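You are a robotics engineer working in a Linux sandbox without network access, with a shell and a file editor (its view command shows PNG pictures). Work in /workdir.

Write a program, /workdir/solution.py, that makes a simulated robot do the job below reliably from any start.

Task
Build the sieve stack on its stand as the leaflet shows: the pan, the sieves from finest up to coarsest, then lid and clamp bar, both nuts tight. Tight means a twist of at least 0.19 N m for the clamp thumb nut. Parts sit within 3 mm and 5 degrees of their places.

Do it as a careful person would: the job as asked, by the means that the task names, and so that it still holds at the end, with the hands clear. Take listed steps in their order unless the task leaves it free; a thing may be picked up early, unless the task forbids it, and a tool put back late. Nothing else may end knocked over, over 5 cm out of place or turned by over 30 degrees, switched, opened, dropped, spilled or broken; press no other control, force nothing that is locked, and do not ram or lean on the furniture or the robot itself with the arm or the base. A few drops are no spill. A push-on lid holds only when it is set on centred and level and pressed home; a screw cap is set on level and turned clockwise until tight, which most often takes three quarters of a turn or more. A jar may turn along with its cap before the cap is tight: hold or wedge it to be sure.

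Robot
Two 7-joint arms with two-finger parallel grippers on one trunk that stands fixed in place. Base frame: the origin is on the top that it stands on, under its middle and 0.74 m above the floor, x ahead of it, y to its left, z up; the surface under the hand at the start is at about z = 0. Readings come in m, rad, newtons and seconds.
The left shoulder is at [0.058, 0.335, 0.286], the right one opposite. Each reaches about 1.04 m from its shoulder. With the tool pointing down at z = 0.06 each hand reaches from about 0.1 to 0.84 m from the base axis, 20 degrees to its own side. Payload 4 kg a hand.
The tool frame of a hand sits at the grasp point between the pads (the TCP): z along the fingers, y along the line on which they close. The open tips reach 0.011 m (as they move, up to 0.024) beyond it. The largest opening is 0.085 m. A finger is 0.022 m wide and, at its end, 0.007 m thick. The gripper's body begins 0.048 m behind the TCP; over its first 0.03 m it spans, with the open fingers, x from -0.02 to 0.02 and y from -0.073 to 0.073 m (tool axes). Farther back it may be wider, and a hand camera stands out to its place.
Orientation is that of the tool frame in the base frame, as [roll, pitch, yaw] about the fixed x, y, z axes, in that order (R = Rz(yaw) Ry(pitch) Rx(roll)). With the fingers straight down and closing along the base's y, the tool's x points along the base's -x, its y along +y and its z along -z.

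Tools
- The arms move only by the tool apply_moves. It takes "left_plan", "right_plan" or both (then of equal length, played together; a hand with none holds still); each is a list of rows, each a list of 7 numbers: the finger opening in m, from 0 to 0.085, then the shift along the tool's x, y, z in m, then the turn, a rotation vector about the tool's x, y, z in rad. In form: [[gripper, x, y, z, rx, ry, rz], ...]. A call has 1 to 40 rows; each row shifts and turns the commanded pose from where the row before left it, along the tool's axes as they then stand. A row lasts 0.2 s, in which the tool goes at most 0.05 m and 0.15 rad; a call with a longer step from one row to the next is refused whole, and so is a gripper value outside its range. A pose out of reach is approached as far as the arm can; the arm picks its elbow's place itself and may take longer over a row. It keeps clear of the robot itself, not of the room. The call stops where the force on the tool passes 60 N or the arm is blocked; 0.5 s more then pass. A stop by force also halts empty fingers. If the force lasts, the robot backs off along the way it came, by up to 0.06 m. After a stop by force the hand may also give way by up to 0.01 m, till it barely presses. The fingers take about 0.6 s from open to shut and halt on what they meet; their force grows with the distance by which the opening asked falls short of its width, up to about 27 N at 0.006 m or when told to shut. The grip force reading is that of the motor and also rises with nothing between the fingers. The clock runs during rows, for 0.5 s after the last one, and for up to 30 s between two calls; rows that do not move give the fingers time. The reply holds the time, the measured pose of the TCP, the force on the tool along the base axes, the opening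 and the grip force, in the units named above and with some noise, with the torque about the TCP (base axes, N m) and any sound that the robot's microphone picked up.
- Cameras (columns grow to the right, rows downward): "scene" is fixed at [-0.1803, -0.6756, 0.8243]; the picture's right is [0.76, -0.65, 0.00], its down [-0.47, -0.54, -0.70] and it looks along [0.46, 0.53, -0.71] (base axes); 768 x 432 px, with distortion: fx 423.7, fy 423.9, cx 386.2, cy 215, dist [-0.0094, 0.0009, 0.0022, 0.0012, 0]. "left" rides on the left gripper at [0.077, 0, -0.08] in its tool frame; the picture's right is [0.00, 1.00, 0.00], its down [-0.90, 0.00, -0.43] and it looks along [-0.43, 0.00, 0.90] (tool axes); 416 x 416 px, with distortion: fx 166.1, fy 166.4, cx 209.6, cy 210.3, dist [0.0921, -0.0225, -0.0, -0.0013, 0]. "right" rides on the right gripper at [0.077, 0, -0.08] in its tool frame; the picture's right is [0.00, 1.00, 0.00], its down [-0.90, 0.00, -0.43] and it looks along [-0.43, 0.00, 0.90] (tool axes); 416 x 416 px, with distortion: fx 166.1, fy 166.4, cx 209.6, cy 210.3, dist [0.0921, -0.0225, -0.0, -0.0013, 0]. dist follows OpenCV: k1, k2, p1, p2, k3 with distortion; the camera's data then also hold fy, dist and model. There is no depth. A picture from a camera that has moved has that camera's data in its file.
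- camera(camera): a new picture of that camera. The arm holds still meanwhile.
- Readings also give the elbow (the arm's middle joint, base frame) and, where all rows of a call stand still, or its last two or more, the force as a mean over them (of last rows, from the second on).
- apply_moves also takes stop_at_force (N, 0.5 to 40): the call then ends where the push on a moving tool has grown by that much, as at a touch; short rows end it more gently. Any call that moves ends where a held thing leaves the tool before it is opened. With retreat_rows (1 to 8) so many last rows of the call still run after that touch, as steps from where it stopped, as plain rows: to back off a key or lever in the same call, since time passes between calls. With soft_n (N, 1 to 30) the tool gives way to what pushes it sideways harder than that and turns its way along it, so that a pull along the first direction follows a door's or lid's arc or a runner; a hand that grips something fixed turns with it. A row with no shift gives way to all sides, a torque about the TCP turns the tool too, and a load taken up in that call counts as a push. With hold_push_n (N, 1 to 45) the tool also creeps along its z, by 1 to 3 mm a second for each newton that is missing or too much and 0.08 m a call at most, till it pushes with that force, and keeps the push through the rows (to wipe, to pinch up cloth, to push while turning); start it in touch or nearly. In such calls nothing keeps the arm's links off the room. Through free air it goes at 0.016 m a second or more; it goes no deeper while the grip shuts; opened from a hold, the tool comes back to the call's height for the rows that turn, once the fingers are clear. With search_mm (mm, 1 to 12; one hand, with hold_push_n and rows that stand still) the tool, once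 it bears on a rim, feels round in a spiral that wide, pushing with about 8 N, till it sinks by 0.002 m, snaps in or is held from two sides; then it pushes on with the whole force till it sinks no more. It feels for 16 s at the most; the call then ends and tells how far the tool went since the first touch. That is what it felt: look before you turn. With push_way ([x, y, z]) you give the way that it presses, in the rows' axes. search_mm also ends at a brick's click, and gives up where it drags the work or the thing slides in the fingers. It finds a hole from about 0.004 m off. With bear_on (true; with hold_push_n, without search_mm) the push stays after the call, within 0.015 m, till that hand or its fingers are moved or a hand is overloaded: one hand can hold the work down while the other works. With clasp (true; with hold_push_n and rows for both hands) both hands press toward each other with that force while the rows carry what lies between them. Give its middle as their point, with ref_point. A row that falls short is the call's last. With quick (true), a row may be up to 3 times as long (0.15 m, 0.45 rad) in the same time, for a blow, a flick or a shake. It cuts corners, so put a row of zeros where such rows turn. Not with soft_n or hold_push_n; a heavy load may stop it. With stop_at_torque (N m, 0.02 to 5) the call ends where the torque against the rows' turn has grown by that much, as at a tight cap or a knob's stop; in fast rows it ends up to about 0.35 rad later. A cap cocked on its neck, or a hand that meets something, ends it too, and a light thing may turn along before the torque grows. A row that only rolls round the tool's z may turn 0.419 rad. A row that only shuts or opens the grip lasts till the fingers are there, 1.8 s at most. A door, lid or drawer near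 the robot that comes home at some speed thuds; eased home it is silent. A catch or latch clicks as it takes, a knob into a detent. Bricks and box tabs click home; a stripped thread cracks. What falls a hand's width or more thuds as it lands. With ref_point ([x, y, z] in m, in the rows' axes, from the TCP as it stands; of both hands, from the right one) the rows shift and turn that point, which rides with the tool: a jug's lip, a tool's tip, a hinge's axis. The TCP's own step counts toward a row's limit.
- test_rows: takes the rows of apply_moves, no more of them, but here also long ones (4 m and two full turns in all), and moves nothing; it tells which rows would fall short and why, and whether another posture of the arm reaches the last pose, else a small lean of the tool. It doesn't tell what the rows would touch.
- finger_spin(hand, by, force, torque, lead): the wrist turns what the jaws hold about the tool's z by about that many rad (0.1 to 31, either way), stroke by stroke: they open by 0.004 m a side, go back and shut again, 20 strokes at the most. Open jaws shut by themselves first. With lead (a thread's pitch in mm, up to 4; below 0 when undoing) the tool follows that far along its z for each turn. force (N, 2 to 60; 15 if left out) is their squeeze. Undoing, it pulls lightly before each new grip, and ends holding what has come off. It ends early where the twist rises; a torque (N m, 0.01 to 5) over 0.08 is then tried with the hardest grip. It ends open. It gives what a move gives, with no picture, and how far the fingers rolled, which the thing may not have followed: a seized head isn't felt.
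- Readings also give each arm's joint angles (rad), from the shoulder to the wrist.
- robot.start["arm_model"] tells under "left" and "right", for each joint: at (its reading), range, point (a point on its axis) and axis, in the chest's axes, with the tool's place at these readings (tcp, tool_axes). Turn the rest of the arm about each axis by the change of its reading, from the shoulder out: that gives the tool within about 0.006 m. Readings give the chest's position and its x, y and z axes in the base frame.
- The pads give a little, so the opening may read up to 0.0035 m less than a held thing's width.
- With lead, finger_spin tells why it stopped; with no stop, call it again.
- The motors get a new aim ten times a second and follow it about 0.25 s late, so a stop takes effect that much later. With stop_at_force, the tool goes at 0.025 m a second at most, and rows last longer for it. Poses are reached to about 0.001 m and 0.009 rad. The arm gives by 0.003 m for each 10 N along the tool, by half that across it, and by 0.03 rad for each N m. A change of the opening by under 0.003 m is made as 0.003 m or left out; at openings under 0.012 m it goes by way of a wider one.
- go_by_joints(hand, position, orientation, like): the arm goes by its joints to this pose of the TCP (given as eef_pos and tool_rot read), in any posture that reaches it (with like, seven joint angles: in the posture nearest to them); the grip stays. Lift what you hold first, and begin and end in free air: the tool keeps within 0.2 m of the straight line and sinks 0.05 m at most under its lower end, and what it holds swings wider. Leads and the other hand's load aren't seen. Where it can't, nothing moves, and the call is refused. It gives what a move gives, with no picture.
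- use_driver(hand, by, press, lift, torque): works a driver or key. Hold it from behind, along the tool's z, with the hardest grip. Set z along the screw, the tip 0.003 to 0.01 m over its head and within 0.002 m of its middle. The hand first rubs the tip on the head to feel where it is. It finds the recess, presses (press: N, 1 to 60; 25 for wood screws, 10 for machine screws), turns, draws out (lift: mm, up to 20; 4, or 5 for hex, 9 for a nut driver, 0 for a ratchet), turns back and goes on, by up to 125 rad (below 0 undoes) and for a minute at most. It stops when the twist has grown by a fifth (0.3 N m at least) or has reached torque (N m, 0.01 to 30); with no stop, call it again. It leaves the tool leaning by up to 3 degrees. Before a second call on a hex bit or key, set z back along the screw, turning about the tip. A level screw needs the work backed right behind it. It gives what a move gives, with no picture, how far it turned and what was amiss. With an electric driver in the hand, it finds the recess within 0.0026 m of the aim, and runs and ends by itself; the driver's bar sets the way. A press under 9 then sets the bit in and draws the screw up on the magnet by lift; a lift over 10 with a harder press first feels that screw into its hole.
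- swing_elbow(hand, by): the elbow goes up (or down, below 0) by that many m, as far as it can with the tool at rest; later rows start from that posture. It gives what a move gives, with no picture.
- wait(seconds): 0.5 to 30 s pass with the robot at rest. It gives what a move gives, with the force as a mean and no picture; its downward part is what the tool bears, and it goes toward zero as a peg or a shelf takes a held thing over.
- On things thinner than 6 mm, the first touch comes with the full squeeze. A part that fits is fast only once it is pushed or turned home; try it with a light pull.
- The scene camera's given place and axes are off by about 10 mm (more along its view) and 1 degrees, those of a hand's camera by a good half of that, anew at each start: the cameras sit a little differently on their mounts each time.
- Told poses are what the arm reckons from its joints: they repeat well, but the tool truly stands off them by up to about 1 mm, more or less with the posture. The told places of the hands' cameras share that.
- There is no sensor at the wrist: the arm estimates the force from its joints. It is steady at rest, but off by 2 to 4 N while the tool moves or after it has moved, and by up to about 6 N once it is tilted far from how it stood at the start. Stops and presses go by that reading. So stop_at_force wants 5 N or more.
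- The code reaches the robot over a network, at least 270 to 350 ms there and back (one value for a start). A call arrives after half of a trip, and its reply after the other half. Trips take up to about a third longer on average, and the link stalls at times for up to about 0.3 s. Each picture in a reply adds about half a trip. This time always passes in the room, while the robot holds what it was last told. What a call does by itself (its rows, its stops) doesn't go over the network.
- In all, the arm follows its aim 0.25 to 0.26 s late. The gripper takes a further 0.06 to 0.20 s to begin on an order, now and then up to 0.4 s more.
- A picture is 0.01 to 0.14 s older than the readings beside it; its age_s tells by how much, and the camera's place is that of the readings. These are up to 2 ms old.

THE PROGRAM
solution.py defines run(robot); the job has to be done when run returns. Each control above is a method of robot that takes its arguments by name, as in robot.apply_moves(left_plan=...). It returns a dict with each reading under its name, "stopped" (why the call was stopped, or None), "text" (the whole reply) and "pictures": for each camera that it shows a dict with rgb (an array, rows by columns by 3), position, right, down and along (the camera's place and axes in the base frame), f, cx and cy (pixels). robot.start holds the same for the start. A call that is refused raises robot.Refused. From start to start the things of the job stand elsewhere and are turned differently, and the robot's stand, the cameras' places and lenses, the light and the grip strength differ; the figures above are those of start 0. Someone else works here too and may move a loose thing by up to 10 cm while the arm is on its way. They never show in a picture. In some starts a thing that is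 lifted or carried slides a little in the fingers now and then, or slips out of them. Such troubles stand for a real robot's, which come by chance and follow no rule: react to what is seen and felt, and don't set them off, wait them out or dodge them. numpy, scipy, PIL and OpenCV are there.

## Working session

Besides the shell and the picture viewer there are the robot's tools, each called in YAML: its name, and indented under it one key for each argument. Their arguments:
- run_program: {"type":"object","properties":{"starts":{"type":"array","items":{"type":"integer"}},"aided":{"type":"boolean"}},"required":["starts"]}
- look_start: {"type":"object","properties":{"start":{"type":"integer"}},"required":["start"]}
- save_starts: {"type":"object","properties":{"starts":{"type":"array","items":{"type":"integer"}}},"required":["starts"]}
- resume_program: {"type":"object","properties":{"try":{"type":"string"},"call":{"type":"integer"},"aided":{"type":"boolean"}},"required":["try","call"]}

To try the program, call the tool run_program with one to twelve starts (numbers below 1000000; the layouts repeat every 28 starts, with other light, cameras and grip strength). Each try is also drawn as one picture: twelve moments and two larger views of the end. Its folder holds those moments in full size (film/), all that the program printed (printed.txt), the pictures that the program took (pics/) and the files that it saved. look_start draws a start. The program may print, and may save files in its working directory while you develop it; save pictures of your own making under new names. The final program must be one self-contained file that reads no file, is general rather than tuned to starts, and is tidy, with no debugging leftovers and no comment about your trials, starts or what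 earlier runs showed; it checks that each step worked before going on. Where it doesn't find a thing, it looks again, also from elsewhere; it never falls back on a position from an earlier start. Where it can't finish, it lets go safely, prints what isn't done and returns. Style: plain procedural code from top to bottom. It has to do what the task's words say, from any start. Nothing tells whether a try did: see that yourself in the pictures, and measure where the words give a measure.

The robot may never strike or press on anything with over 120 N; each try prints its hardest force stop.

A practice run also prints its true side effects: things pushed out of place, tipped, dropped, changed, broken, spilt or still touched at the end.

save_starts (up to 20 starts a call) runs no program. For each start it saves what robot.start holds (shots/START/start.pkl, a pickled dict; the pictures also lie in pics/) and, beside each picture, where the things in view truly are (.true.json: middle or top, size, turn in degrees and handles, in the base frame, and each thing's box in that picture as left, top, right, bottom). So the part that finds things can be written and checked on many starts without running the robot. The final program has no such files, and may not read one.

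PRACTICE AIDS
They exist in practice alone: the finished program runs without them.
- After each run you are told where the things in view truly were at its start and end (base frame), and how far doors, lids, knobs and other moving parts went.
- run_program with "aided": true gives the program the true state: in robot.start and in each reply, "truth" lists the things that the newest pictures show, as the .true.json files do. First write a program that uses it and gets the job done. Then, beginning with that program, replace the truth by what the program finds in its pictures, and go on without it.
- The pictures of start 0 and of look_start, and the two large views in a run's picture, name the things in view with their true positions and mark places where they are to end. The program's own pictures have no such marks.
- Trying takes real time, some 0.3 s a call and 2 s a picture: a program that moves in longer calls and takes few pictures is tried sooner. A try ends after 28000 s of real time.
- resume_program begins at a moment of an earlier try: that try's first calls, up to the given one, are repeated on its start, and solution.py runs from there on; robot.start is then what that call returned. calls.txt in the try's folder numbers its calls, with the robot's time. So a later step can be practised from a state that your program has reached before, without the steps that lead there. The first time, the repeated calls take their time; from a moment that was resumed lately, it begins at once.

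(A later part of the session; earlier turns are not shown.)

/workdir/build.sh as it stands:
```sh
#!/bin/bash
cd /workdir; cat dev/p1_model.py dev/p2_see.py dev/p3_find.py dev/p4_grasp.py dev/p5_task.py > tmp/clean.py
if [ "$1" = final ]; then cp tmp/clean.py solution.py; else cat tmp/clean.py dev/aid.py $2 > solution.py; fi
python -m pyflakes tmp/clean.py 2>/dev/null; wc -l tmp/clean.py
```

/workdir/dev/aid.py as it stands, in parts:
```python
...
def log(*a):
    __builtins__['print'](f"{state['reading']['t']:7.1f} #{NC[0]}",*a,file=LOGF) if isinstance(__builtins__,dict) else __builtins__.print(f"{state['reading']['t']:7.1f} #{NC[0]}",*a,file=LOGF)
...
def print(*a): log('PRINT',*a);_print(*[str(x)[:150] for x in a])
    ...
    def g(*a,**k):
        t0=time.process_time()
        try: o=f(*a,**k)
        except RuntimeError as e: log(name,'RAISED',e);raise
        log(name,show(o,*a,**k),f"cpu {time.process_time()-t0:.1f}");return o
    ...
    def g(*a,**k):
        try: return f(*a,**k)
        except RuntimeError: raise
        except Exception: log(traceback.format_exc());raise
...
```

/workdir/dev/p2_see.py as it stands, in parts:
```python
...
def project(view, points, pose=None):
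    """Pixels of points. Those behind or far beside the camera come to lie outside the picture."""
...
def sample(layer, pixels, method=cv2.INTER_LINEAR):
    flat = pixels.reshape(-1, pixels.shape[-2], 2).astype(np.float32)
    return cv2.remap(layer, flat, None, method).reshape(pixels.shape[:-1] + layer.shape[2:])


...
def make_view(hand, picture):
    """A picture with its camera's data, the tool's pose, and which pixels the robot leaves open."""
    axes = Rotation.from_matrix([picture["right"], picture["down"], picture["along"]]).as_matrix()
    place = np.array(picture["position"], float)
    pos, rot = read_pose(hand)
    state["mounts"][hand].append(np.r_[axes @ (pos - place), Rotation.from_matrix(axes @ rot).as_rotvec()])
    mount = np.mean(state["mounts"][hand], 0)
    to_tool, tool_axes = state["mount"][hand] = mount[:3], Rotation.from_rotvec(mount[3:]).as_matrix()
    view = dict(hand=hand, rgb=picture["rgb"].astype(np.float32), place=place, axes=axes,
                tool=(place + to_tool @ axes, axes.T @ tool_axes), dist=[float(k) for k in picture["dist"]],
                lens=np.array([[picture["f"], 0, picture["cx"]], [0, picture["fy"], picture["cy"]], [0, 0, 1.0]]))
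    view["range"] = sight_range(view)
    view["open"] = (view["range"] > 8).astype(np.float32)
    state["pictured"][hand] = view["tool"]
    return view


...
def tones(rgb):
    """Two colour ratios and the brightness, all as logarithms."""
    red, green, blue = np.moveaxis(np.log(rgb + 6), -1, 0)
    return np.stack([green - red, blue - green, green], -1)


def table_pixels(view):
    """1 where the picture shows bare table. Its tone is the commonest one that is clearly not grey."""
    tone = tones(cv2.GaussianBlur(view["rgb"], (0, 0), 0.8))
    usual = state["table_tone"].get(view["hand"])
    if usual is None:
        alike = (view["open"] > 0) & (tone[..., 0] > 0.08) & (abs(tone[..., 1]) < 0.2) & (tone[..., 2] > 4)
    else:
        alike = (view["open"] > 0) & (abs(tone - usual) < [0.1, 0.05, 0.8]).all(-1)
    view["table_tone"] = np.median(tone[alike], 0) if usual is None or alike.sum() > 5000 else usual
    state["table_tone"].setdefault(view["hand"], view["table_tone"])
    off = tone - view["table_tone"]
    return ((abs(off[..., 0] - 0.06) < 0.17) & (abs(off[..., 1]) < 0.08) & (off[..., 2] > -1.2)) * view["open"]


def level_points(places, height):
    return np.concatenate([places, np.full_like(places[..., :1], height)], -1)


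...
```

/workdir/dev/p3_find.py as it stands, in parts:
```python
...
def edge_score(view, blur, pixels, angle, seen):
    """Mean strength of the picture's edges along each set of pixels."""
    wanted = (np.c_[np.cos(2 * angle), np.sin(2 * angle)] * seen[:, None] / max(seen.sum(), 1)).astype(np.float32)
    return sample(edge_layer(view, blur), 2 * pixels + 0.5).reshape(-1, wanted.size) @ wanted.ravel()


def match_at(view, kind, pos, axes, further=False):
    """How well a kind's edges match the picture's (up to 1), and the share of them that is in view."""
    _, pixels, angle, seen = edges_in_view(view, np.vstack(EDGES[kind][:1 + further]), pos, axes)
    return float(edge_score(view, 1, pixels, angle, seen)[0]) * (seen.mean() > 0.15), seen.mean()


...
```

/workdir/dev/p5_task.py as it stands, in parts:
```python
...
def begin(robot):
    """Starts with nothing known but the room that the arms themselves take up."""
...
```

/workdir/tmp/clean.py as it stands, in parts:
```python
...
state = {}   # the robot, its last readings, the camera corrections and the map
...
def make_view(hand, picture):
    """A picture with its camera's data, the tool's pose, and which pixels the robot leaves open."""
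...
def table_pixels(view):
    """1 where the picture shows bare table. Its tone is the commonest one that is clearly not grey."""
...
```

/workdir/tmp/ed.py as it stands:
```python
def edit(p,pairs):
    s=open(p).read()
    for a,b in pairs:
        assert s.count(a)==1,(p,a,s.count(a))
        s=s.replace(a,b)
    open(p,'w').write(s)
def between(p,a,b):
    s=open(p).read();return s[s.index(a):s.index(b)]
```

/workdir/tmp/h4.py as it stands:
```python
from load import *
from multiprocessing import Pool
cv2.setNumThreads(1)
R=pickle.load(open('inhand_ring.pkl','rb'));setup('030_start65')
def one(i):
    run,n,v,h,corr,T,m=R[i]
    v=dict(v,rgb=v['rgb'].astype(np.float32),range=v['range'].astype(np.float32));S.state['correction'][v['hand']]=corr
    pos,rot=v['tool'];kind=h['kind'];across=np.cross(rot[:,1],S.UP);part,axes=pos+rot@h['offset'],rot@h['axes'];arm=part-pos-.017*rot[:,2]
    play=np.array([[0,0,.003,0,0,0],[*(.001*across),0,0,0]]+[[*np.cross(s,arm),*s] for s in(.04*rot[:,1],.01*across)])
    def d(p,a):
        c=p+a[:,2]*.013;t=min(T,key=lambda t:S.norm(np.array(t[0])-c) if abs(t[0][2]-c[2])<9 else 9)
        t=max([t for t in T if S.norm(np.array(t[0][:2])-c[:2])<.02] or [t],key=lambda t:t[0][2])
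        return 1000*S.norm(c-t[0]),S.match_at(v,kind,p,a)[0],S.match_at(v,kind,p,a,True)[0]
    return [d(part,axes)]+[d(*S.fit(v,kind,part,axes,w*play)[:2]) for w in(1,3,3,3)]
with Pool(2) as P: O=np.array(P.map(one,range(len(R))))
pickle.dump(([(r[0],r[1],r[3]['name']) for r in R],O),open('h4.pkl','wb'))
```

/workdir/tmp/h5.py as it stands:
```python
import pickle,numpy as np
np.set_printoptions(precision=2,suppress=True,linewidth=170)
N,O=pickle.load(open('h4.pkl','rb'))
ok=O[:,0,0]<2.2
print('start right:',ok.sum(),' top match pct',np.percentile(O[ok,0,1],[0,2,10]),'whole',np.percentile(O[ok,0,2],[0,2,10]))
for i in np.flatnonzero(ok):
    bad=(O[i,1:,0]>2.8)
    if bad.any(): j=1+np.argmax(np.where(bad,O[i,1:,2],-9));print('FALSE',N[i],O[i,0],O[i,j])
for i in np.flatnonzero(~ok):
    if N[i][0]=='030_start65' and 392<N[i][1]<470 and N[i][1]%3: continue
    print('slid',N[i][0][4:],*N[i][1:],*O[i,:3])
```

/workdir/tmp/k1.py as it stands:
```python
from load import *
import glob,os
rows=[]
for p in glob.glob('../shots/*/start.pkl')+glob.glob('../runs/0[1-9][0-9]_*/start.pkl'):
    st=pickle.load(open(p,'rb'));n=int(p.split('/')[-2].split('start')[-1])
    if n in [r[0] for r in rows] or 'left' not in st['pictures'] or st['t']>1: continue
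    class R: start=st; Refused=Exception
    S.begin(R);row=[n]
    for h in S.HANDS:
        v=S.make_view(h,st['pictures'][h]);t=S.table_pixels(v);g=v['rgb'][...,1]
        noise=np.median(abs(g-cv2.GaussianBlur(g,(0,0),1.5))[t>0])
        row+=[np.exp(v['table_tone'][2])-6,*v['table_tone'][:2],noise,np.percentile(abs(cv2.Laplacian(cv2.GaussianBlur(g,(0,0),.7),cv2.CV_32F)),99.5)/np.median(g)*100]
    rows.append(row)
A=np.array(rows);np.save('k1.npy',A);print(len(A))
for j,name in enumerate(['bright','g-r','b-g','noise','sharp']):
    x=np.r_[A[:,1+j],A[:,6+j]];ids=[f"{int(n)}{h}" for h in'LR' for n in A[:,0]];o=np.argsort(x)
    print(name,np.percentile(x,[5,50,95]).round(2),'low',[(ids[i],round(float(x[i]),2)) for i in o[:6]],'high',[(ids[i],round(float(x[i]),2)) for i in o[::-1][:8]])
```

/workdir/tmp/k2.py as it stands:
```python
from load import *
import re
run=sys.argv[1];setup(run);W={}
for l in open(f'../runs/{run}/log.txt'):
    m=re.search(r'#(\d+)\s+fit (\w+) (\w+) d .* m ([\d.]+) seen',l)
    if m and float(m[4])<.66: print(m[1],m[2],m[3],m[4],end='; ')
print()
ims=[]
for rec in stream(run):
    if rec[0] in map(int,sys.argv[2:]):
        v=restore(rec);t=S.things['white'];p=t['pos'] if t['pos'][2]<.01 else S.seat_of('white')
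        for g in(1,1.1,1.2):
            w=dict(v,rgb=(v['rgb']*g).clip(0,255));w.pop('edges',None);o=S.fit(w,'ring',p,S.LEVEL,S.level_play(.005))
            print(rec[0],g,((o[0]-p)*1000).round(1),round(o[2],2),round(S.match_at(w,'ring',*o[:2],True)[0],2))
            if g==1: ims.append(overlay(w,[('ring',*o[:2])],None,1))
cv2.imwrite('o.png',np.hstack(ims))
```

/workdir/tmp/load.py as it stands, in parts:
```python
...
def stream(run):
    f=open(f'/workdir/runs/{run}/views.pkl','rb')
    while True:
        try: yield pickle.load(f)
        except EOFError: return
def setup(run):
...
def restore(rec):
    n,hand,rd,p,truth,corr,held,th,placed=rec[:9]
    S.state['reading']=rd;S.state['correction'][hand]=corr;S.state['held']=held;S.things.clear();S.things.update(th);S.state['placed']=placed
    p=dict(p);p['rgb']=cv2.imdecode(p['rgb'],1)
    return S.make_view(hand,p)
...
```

View /workdir/tmp/o.png

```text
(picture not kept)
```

```bash
cd /workdir/tmp && cat > k3.py <<'E'
from load import *
for run,ns in(('030_start70',(392,502)),('030_start65',(388,)),('018_start30',(452,)),('027_start48',(387,)),('030_start64',(400,)),('016_start22',(400,401,402))):
    setup(run)
    for rec in stream(run):
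        if rec[0] in ns:
            v=restore(rec);g=cv2.GaussianBlur(v['rgb'],(0,0),1);top=g.reshape(-1,3)[np.argsort(g.sum(-1).ravel())[-1500:]]
            print(run,rec[0],top.mean(0).round(),[(t,int((g.min(-1)>t).sum())) for t in(235,240,245,250)])
        if rec[0]>max(ns): break
E
python k3.py | head
```

```text
030_start70 392 [253. 254. 254.] [(235, 5414), (240, 4596), (245, 3579), (250, 1948)]
030_start70 502 [255. 255. 255.] [(235, 13106), (240, 11327), (245, 9508), (250, 7751)]
030_start65 388 [255. 255. 255.] [(235, 6774), (240, 6023), (245, 5279), (250, 4166)]
018_start30 452 [255. 255. 255.] [(235, 14269), (240, 12702), (245, 10947), (250, 8692)]
027_start48 387 [255. 255. 255.] [(235, 7647), (240, 6544), (245, 5214), (250, 3780)]
030_start64 400 [253. 254. 253.] [(235, 3388), (240, 2601), (245, 1945), (250, 1380)]
016_start22 400 [254. 254. 254.] [(235, 6736), (240, 5448), (245, 4517), (250, 3441)]
016_start22 401 [254. 255. 255.] [(235, 8807), (240, 6946), (245, 5447), (250, 4181)]
```

```bash
cd /workdir && PYTHONPATH=tmp python - <<'E'
from ed import *
edit('dev/p2_see.py',[('''    view["open"] = (view["range"] > 8).astype(np.float32)
''','''    view["open"] = (view["range"] > 8).astype(np.float32)
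    view["burnt"] = cv2.erode((view["rgb"].min(-1) > 245).astype(np.float32), np.ones((3, 3)))
''')])
edit('dev/p3_find.py',[('''    """How well a kind's edges match the picture's (up to 1), and the share of them that is in view."""
''','''    """How well a kind's edges match the picture's (up to 1), and the share of them that is in view.

    Where the picture is burnt out to white no edge can show, so that counts neither for nor against."""
'''),('''    return float(edge_score(view, 1, pixels, angle, seen)[0]) * (seen.mean() > 0.15), seen.mean()
''','''    burnt = sample(view["burnt"], pixels) @ seen / max(seen.sum(), 1)
    return float(edge_score(view, 1, pixels, angle, seen)[0] + 0.4 * burnt) * (seen.mean() > 0.15), seen.mean()
''')])
E
./build.sh dev; cd tmp; sed -i "s/w.pop('edges',None);/w.pop('edges',None);w['burnt']=cv2.erode((w['rgb'].min(-1)>245).astype(np.float32),np.ones((3,3)));/" k2.py; python k2.py 030_start70 392 431 478 502 | tail -12; sed -i "s/S.state\['correction'\]\[v\['hand'\]\]=corr/&;v['burnt']=cv2.erode((v['rgb'].min(-1)>245).astype(np.float32),np.ones((3,3)))/" h4.py; OMP_NUM_THREADS=1 python h4.py; python h5.py | grep -v -E "slid.*(pan|red|orange|black|yellow|blue|purple)" | cut -c1-120 | head -14;  OMP_NUM_THREADS=1 timeout 450 python h7.py 2>&1 | head -4
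```

```text
1841 tmp/clean.py
392 1 [1.7 0.7 0. ] 0.67 0.69
392 1.1 [1.5 0.5 0. ] 0.61 0.64
392 1.2 [1.3 0.3 0. ] 0.54 0.59
431 1 [ 1.8 -5.3  0. ] 0.73 0.76
431 1.1 [ 1.4 -5.7  0. ] 0.64 0.68
431 1.2 [ 8.6 -4.3  0. ] 0.59 0.56
478 1 [-1.8  3.6  0. ] 0.84 0.82
478 1.1 [-1.8  3.5  0. ] 0.78 0.78
478 1.2 [-1.8  3.   0. ] 0.67 0.71
502 1 [-0.4  0.1  0. ] 0.7 0.75
502 1.1 [-0.4  0.   0. ] 0.64 0.72
502 1.2 [-0.5  0.   0. ] 0.52 0.64
start right: 173  top match pct [0.3  0.46 0.56] whole [0.39 0.48 0.55]
FALSE ('017_start24', 110, 'pan') [0.54 0.63 0.62] [12.81  0.61  0.59]
FALSE ('029_start58', 407, 'white') [1.91 0.79 0.78] [3.62 0.71 0.72]
FALSE ('030_start65', 388, 'white') [0.97 0.7  0.7 ] [4.97 0.72 0.7 ]
FALSE ('030_start65', 489, 'white') [0.48 0.68 0.74] [4.65 0.65 0.65]
FALSE ('030_start65', 495, 'white') [1.32 0.75 0.74] [4.23 0.72 0.7 ]
FALSE ('030_start70', 447, 'white') [0.75 0.6  0.65] [21.11  0.69  0.6 ]
FALSE ('030_start70', 500, 'white') [1.46 0.65 0.71] [19.3   0.63  0.52]
slid start59 457 white [7.11 0.19 0.18] [1.39 0.86 0.8 ] [1.45 0.86 0.8 ]
slid start59 459 white [7.04 0.1  0.12] [1.4  0.85 0.82] [1.4  0.85 0.82]
slid start65 390 white [7.42 0.65 0.6 ] [7.72 0.66 0.59] [8.91 0.65 0.62]
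slid start65 392 white [6.64 0.66 0.62] [7.   0.66 0.62] [7.01 0.66 0.62]
slid start65 396 white [8.37 0.43 0.45] [7.08 0.7  0.62] [7.95 0.73 0.65]
slid start65 402 white [7.21 0.68 0.63] [7.99 0.72 0.66] [8.96 0.74 0.68]
sight [383.      29.     917.1934 384.      33.     938.0286]
find_top 341 err [1.2186 1.2072] [17 16] low match [0 0] [0.6295 0.63  ] tilt>.03 [0 0]
track 339 err [1.0546 1.0539] [4 4] low match [1 0] [0.548  0.6542] tilt>.03 [0 0]
check_seat 163 err [0.9892 0.9857] [1 1] low match [1 0] [0.5821 0.6943] tilt>.03 [1 1]
```

save_starts:
  starts: [100,101,102,103,104,105,106,107,108,109,110,111,112,113,114,115,116,117,118,119]

```text
shots/100: start.pkl, pics/000_scene.true.json, pics/000_right.true.json, pics/000_left.true.json
shots/101: start.pkl, pics/000_scene.true.json, pics/000_right.true.json, pics/000_left.true.json
shots/102: start.pkl, pics/000_scene.true.json, pics/000_right.true.json, pics/000_left.true.json
shots/103: start.pkl, pics/000_scene.true.json, pics/000_right.true.json, pics/000_left.true.json
shots/104: start.pkl, pics/000_scene.true.json, pics/000_right.true.json, pics/000_left.true.json
shots/105: start.pkl, pics/000_scene.true.json, pics/000_right.true.json, pics/000_left.true.json
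shots/106: start.pkl, pics/000_scene.true.json, pics/000_right.true.json, pics/000_left.true.json
shots/107: start.pkl, pics/000_scene.true.json, pics/000_right.true.json, pics/000_left.true.json
shots/108: start.pkl, pics/000_scene.true.json, pics/000_right.true.json, pics/000_left.true.json
shots/109: start.pkl, pics/000_scene.true.json, pics/000_right.true.json, pics/000_left.true.json
shots/110: start.pkl, pics/000_scene.true.json, pics/000_right.true.json, pics/000_left.true.json
shots/111: start.pkl, pics/000_scene.true.json, pics/000_right.true.json, pics/000_left.true.json
shots/112: start.pkl, pics/000_scene.true.json, pics/000_right.true.json, pics/000_left.true.json
shots/113: start.pkl, pics/000_scene.true.json, pics/000_right.true.json, pics/000_left.true.json
shots/114: start.pkl, pics/000_scene.true.json, pics/000_right.true.json, pics/000_left.true.json
shots/115: start.pkl, pics/000_scene.true.json, pics/000_right.true.json, pics/000_left.true.json
shots/116: start.pkl, pics/000_scene.true.json, pics/000_right.true.json, pics/000_left.true.json
shots/117: start.pkl, pics/000_scene.true.json, pics/000_right.true.json, pics/000_left.true.json
shots/118: start.pkl, pics/000_scene.true.json, pics/000_right.true.json, pics/000_left.true.json
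shots/119: start.pkl, pics/000_scene.true.json, pics/000_right.true.json, pics/000_left.true.json
```

save_starts:
  starts: [120,121,122,123,124,125,126,127,128,129,130,131,132,133,134,135,136,137,138,139]

```text
shots/120: start.pkl, pics/000_scene.true.json, pics/000_right.true.json, pics/000_left.true.json
shots/121: start.pkl, pics/000_scene.true.json, pics/000_right.true.json, pics/000_left.true.json
shots/122: start.pkl, pics/000_scene.true.json, pics/000_right.true.json, pics/000_left.true.json
shots/123: start.pkl, pics/000_scene.true.json, pics/000_right.true.json, pics/000_left.true.json
shots/124: start.pkl, pics/000_scene.true.json, pics/000_right.true.json, pics/000_left.true.json
shots/125: start.pkl, pics/000_scene.true.json, pics/000_right.true.json, pics/000_left.true.json
shots/126: start.pkl, pics/000_scene.true.json, pics/000_right.true.json, pics/000_left.true.json
shots/127: start.pkl, pics/000_scene.true.json, pics/000_right.true.json, pics/000_left.true.json
shots/128: start.pkl, pics/000_scene.true.json, pics/000_right.true.json, pics/000_left.true.json
shots/129: start.pkl, pics/000_scene.true.json, pics/000_right.true.json, pics/000_left.true.json
shots/130: start.pkl, pics/000_scene.true.json, pics/000_right.true.json, pics/000_left.true.json
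shots/131: start.pkl, pics/000_scene.true.json, pics/000_right.true.json, pics/000_left.true.json
shots/132: start.pkl, pics/000_scene.true.json, pics/000_right.true.json, pics/000_left.true.json
shots/133: start.pkl, pics/000_scene.true.json, pics/000_right.true.json, pics/000_left.true.json
shots/134: start.pkl, pics/000_scene.true.json, pics/000_right.true.json, pics/000_left.true.json
shots/135: start.pkl, pics/000_scene.true.json, pics/000_right.true.json, pics/000_left.true.json
shots/136: start.pkl, pics/000_scene.true.json, pics/000_right.true.json, pics/000_left.true.json
shots/137: start.pkl, pics/000_scene.true.json, pics/000_right.true.json, pics/000_left.true.json
shots/138: start.pkl, pics/000_scene.true.json, pics/000_right.true.json, pics/000_left.true.json
shots/139: start.pkl, pics/000_scene.true.json, pics/000_right.true.json, pics/000_left.true.json
```

save_starts:
  starts: [140,141,142,143,144,145,146,147,148,149,150,151,152,153,154,155,156,157,158,159]

```text
shots/140: start.pkl, pics/000_scene.true.json, pics/000_right.true.json, pics/000_left.true.json
shots/141: start.pkl, pics/000_scene.true.json, pics/000_right.true.json, pics/000_left.true.json
shots/142: start.pkl, pics/000_scene.true.json, pics/000_right.true.json, pics/000_left.true.json
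shots/143: start.pkl, pics/000_scene.true.json, pics/000_right.true.json, pics/000_left.true.json
shots/144: start.pkl, pics/000_scene.true.json, pics/000_right.true.json, pics/000_left.true.json
shots/145: start.pkl, pics/000_scene.true.json, pics/000_right.true.json, pics/000_left.true.json
shots/146: start.pkl, pics/000_scene.true.json, pics/000_right.true.json, pics/000_left.true.json
shots/147: start.pkl, pics/000_scene.true.json, pics/000_right.true.json, pics/000_left.true.json
shots/148: start.pkl, pics/000_scene.true.json, pics/000_right.true.json, pics/000_left.true.json
shots/149: start.pkl, pics/000_scene.true.json, pics/000_right.true.json, pics/000_left.true.json
shots/150: start.pkl, pics/000_scene.true.json, pics/000_right.true.json, pics/000_left.true.json
shots/151: start.pkl, pics/000_scene.true.json, pics/000_right.true.json, pics/000_left.true.json
shots/152: start.pkl, pics/000_scene.true.json, pics/000_right.true.json, pics/000_left.true.json
shots/153: start.pkl, pics/000_scene.true.json, pics/000_right.true.json, pics/000_left.true.json
shots/154: start.pkl, pics/000_scene.true.json, pics/000_right.true.json, pics/000_left.true.json
shots/155: start.pkl, pics/000_scene.true.json, pics/000_right.true.json, pics/000_left.true.json
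shots/156: start.pkl, pics/000_scene.true.json, pics/000_right.true.json, pics/000_left.true.json
shots/157: start.pkl, pics/000_scene.true.json, pics/000_right.true.json, pics/000_left.true.json
shots/158: start.pkl, pics/000_scene.true.json, pics/000_right.true.json, pics/000_left.true.json
shots/159: start.pkl, pics/000_scene.true.json, pics/000_right.true.json, pics/000_left.true.json
```

```bash
cd /workdir/tmp && python k1.py
```

```text
120
bright [130.03 157.66 187.93] low [('9L', 112.5), ('23R', 113.28), ('23L', 119.88), ('101R', 121.15), ('124R', 123.46), ('135L', 124.22)] high [('70L', 221.48), ('19L', 211.36), ('125L', 209.02), ('126L', 206.34), ('11R', 203.83), ('27R', 201.07), ('100R', 194.92), ('22R', 193.86)]
g-r [0.17 0.23 0.29] low [('42R', 0.12), ('72L', 0.15), ('138L', 0.15), ('0L', 0.15), ('6R', 0.15), ('129L', 0.16)] high [('118L', 0.5), ('36L', 0.34), ('18L', 0.31), ('139L', 0.3), ('133L', 0.3), ('139R', 0.3), ('103R', 0.29), ('23L', 0.29)]
b-g [-0.06 -0.01  0.06] low [('15R', -0.09), ('4R', -0.08), ('26L', -0.08), ('66R', -0.08), ('57R', -0.07), ('4L', -0.07)] high [('118L', 0.15), ('56L', 0.09), ('36L', 0.09), ('23L', 0.09), ('23R', 0.08), ('56R', 0.08), ('18L', 0.08), ('70R', 0.07)]
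noise [0.58 0.85 1.57] low [('115L', 0.52), ('139R', 0.53), ('31R', 0.54), ('12R', 0.54), ('151R', 0.56), ('21L', 0.56)] high [('124L', 1.68), ('153R', 1.67), ('148L', 1.67), ('127R', 1.66), ('139L', 1.66), ('18R', 1.64), ('57L', 1.63), ('140L', 1.62)]
sharp [20.28 33.31 48.78] low [('42L', 16.62), ('126L', 17.82), ('157L', 18.47), ('30L', 18.49), ('116L', 18.7), ('36L', 19.01)] high [('132R', 60.33), ('120R', 59.49), ('127R', 58.21), ('19R', 57.23), ('26L', 56.06), ('55L', 54.2), ('11L', 53.79), ('122R', 53.78)]
```

```bash
cd /workdir/tmp && python - <<'E'
from load import *
ims=[]
for n in(118,126):
    st=pickle.load(open(f'../shots/{n}/start.pkl','rb'))
    class R: start=st; Refused=Exception
    S.begin(R);row=[]
    for h in S.HANDS:
        v=S.make_view(h,st['pictures'][h]);t=S.table_pixels(v);print(n,h,v['table_tone'])
        row+=[v['rgb'][...,::-1],np.dstack([t*255]*3)]
    ims.append(np.hstack(row))
cv2.imwrite('o.png',np.vstack(ims).astype(np.uint8))
E
```

```text
118 left [0.5045 0.1456 5.1819]
118 right [ 0.1839 -0.0528  5.0918]
126 left [ 0.2188 -0.0099  5.3582]
126 right [ 0.2232 -0.0083  5.279 ]
```

View /workdir/tmp/o.png

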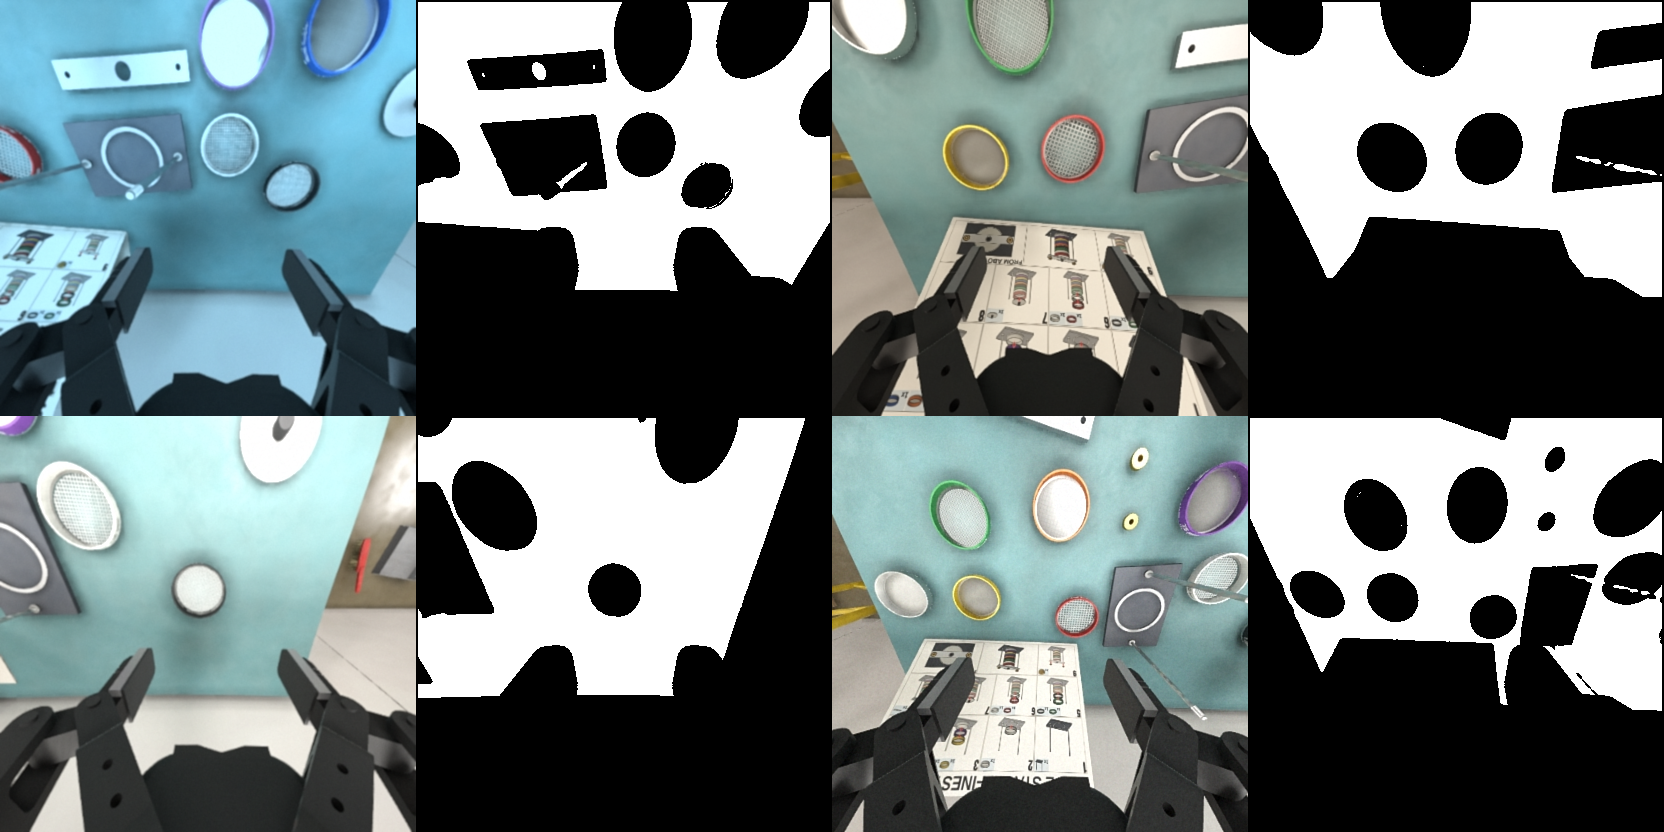

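```bash
cd /workdir && PYTHONPATH=tmp python - <<'E'
from ed import *
edit('dev/p2_see.py',[('''def table_pixels(view):
    """1 where the picture shows bare table. Its tone is the commonest one that is clearly not grey."""
    tone = tones(cv2.GaussianBlur(view["rgb"], (0, 0), 0.8))
    usual = state["table_tone"].get(view["hand"])
    if usual is None:
        alike = (view["open"] > 0) & (tone[..., 0] > 0.08) & (abs(tone[..., 1]) < 0.2) & (tone[..., 2] > 4)
    else:
        alike = (view["open"] > 0) & (abs(tone - usual) < [0.1, 0.05, 0.8]).all(-1)
    view["table_tone"] = np.median(tone[alike], 0) if usual is None or alike.sum() > 5000 else usual
    state["table_tone"].setdefault(view["hand"], view["table_tone"])
''','''def commonest_tone(view, tone):
    """The tone that a picture shows at most places in front of the robot."""
    pixels = project(view, level_points(np.mgrid[0.1:0.6:0.015, -0.4:0.4:0.015].reshape(2, -1).T, 0))
    shown = sample(tone, pixels)[sample(view["open"], pixels) > 0.99]
    alike = (abs(shown[:, None] - shown) < [0.05, 0.04, 0.8]).all(-1)
    return np.median(shown[alike[alike.sum(1).argmax()]], 0)


def table_pixels(view):
    """1 where the picture shows bare table."""
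    tone = tones(cv2.GaussianBlur(view["rgb"], (0, 0), 0.8))
    if view["hand"] not in state["table_tone"]:
        state["table_tone"][view["hand"]] = commonest_tone(view, tone)
    usual = state["table_tone"][view["hand"]]
    alike = (view["open"] > 0) & (abs(tone - usual) < [0.1, 0.05, 0.8]).all(-1)
    view["table_tone"] = np.median(tone[alike], 0) if alike.sum() > 5000 else usual
''')])
E
./build.sh dev; cd tmp; cat > k4.py <<'E'
from load import *
import glob,old7
D=[]
for p in glob.glob('../shots/*/start.pkl')+glob.glob('../runs/0[23][0-9]_*/start.pkl'):
    st=pickle.load(open(p,'rb'))
    if 'left' not in st['pictures'] or st['t']>1: continue
    class R: start=st; Refused=Exception
    S.begin(R);old7.state.update(S.state);old7.state['table_tone']={}
    for h in S.HANDS:
        v=S.make_view(h,st['pictures'][h]);S.table_pixels(v);a=v['table_tone'];old7.table_pixels(v)
        tone=S.tones(cv2.GaussianBlur(v['rgb'],(0,0),.8))
        px=S.project(v,S.level_points(np.mgrid[0.1:0.6:0.015,-0.4:0.4:0.015].reshape(2,-1).T,0));sh=S.sample(tone,px)[S.sample(v['open'],px)>.99]
        al=(abs(sh[:,None]-sh)<[.05,.04,.8]).all(-1);c=al.sum(1);far=(abs(sh-sh[c.argmax()])>[.1,.08,9]).any(1)
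        D.append([*(S.state['table_tone'][h]-v['table_tone']),*(a-v['table_tone']),len(sh),c.max()/len(sh),c[far].max()/c.max() if far.any() else 0])
D=np.array(D);print(len(D));print(np.percentile(D,[0,2,50,98,100],axis=0).round(3))
E
python k4.py
```

```text
1847 tmp/clean.py
236
[[  -0.238   -0.025   -0.184   -0.249   -0.037   -0.085  287.       0.323    0.192]
 [  -0.004   -0.002   -0.104   -0.      -0.      -0.001  551.7      0.353    0.243]
 [   0.005    0.      -0.019    0.001    0.       0.004 1095.       0.578    0.36 ]
 [   0.017    0.005    0.026    0.008    0.001    0.023 1627.6      0.692    0.817]
 [   0.025    0.007    0.345    0.021    0.002    0.114 1683.       0.72     1.   ]]
```

```bash
cd /workdir && PYTHONPATH=tmp python - <<'E'
from ed import *
edit('dev/p2_see.py',[('''    """The tone that a picture shows at most places in front of the robot."""
''','''    """The tone that a picture shows at most places in front of the robot, a greener one before a grey."""
'''),("alike[alike.sum(1).argmax()]","alike[np.argmax(np.log(alike.sum(1)) + 5 * shown[:, 0])]")])
E
./build.sh dev; cd tmp; sed -i 's/c=al.sum(1);/c=al.sum(1)*np.exp(5*sh[:,0]);/' k4.py; echo "print([(i,d.round(2)) for i,d in enumerate(D) if abs(d[:2]).max()>.04])" >> k4.py; python k4.py; cd ..; awk 'length>120' tmp/clean.py
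```

```text
1847 tmp/clean.py
236
[[  -0.009   -0.003   -0.183   -0.001   -0.001   -0.085  287.       0.868    0.065]
 [  -0.001   -0.002   -0.106   -0.      -0.      -0.001  551.7      1.089    0.077]
 [   0.006    0.      -0.022    0.001    0.       0.004 1095.       1.937    0.125]
 [   0.019    0.005    0.022    0.008    0.001    0.017 1627.6      2.914    0.297]
 [   0.027    0.007    0.06     0.021    0.002    0.054 1683.       8.479    0.453]]
[]
```

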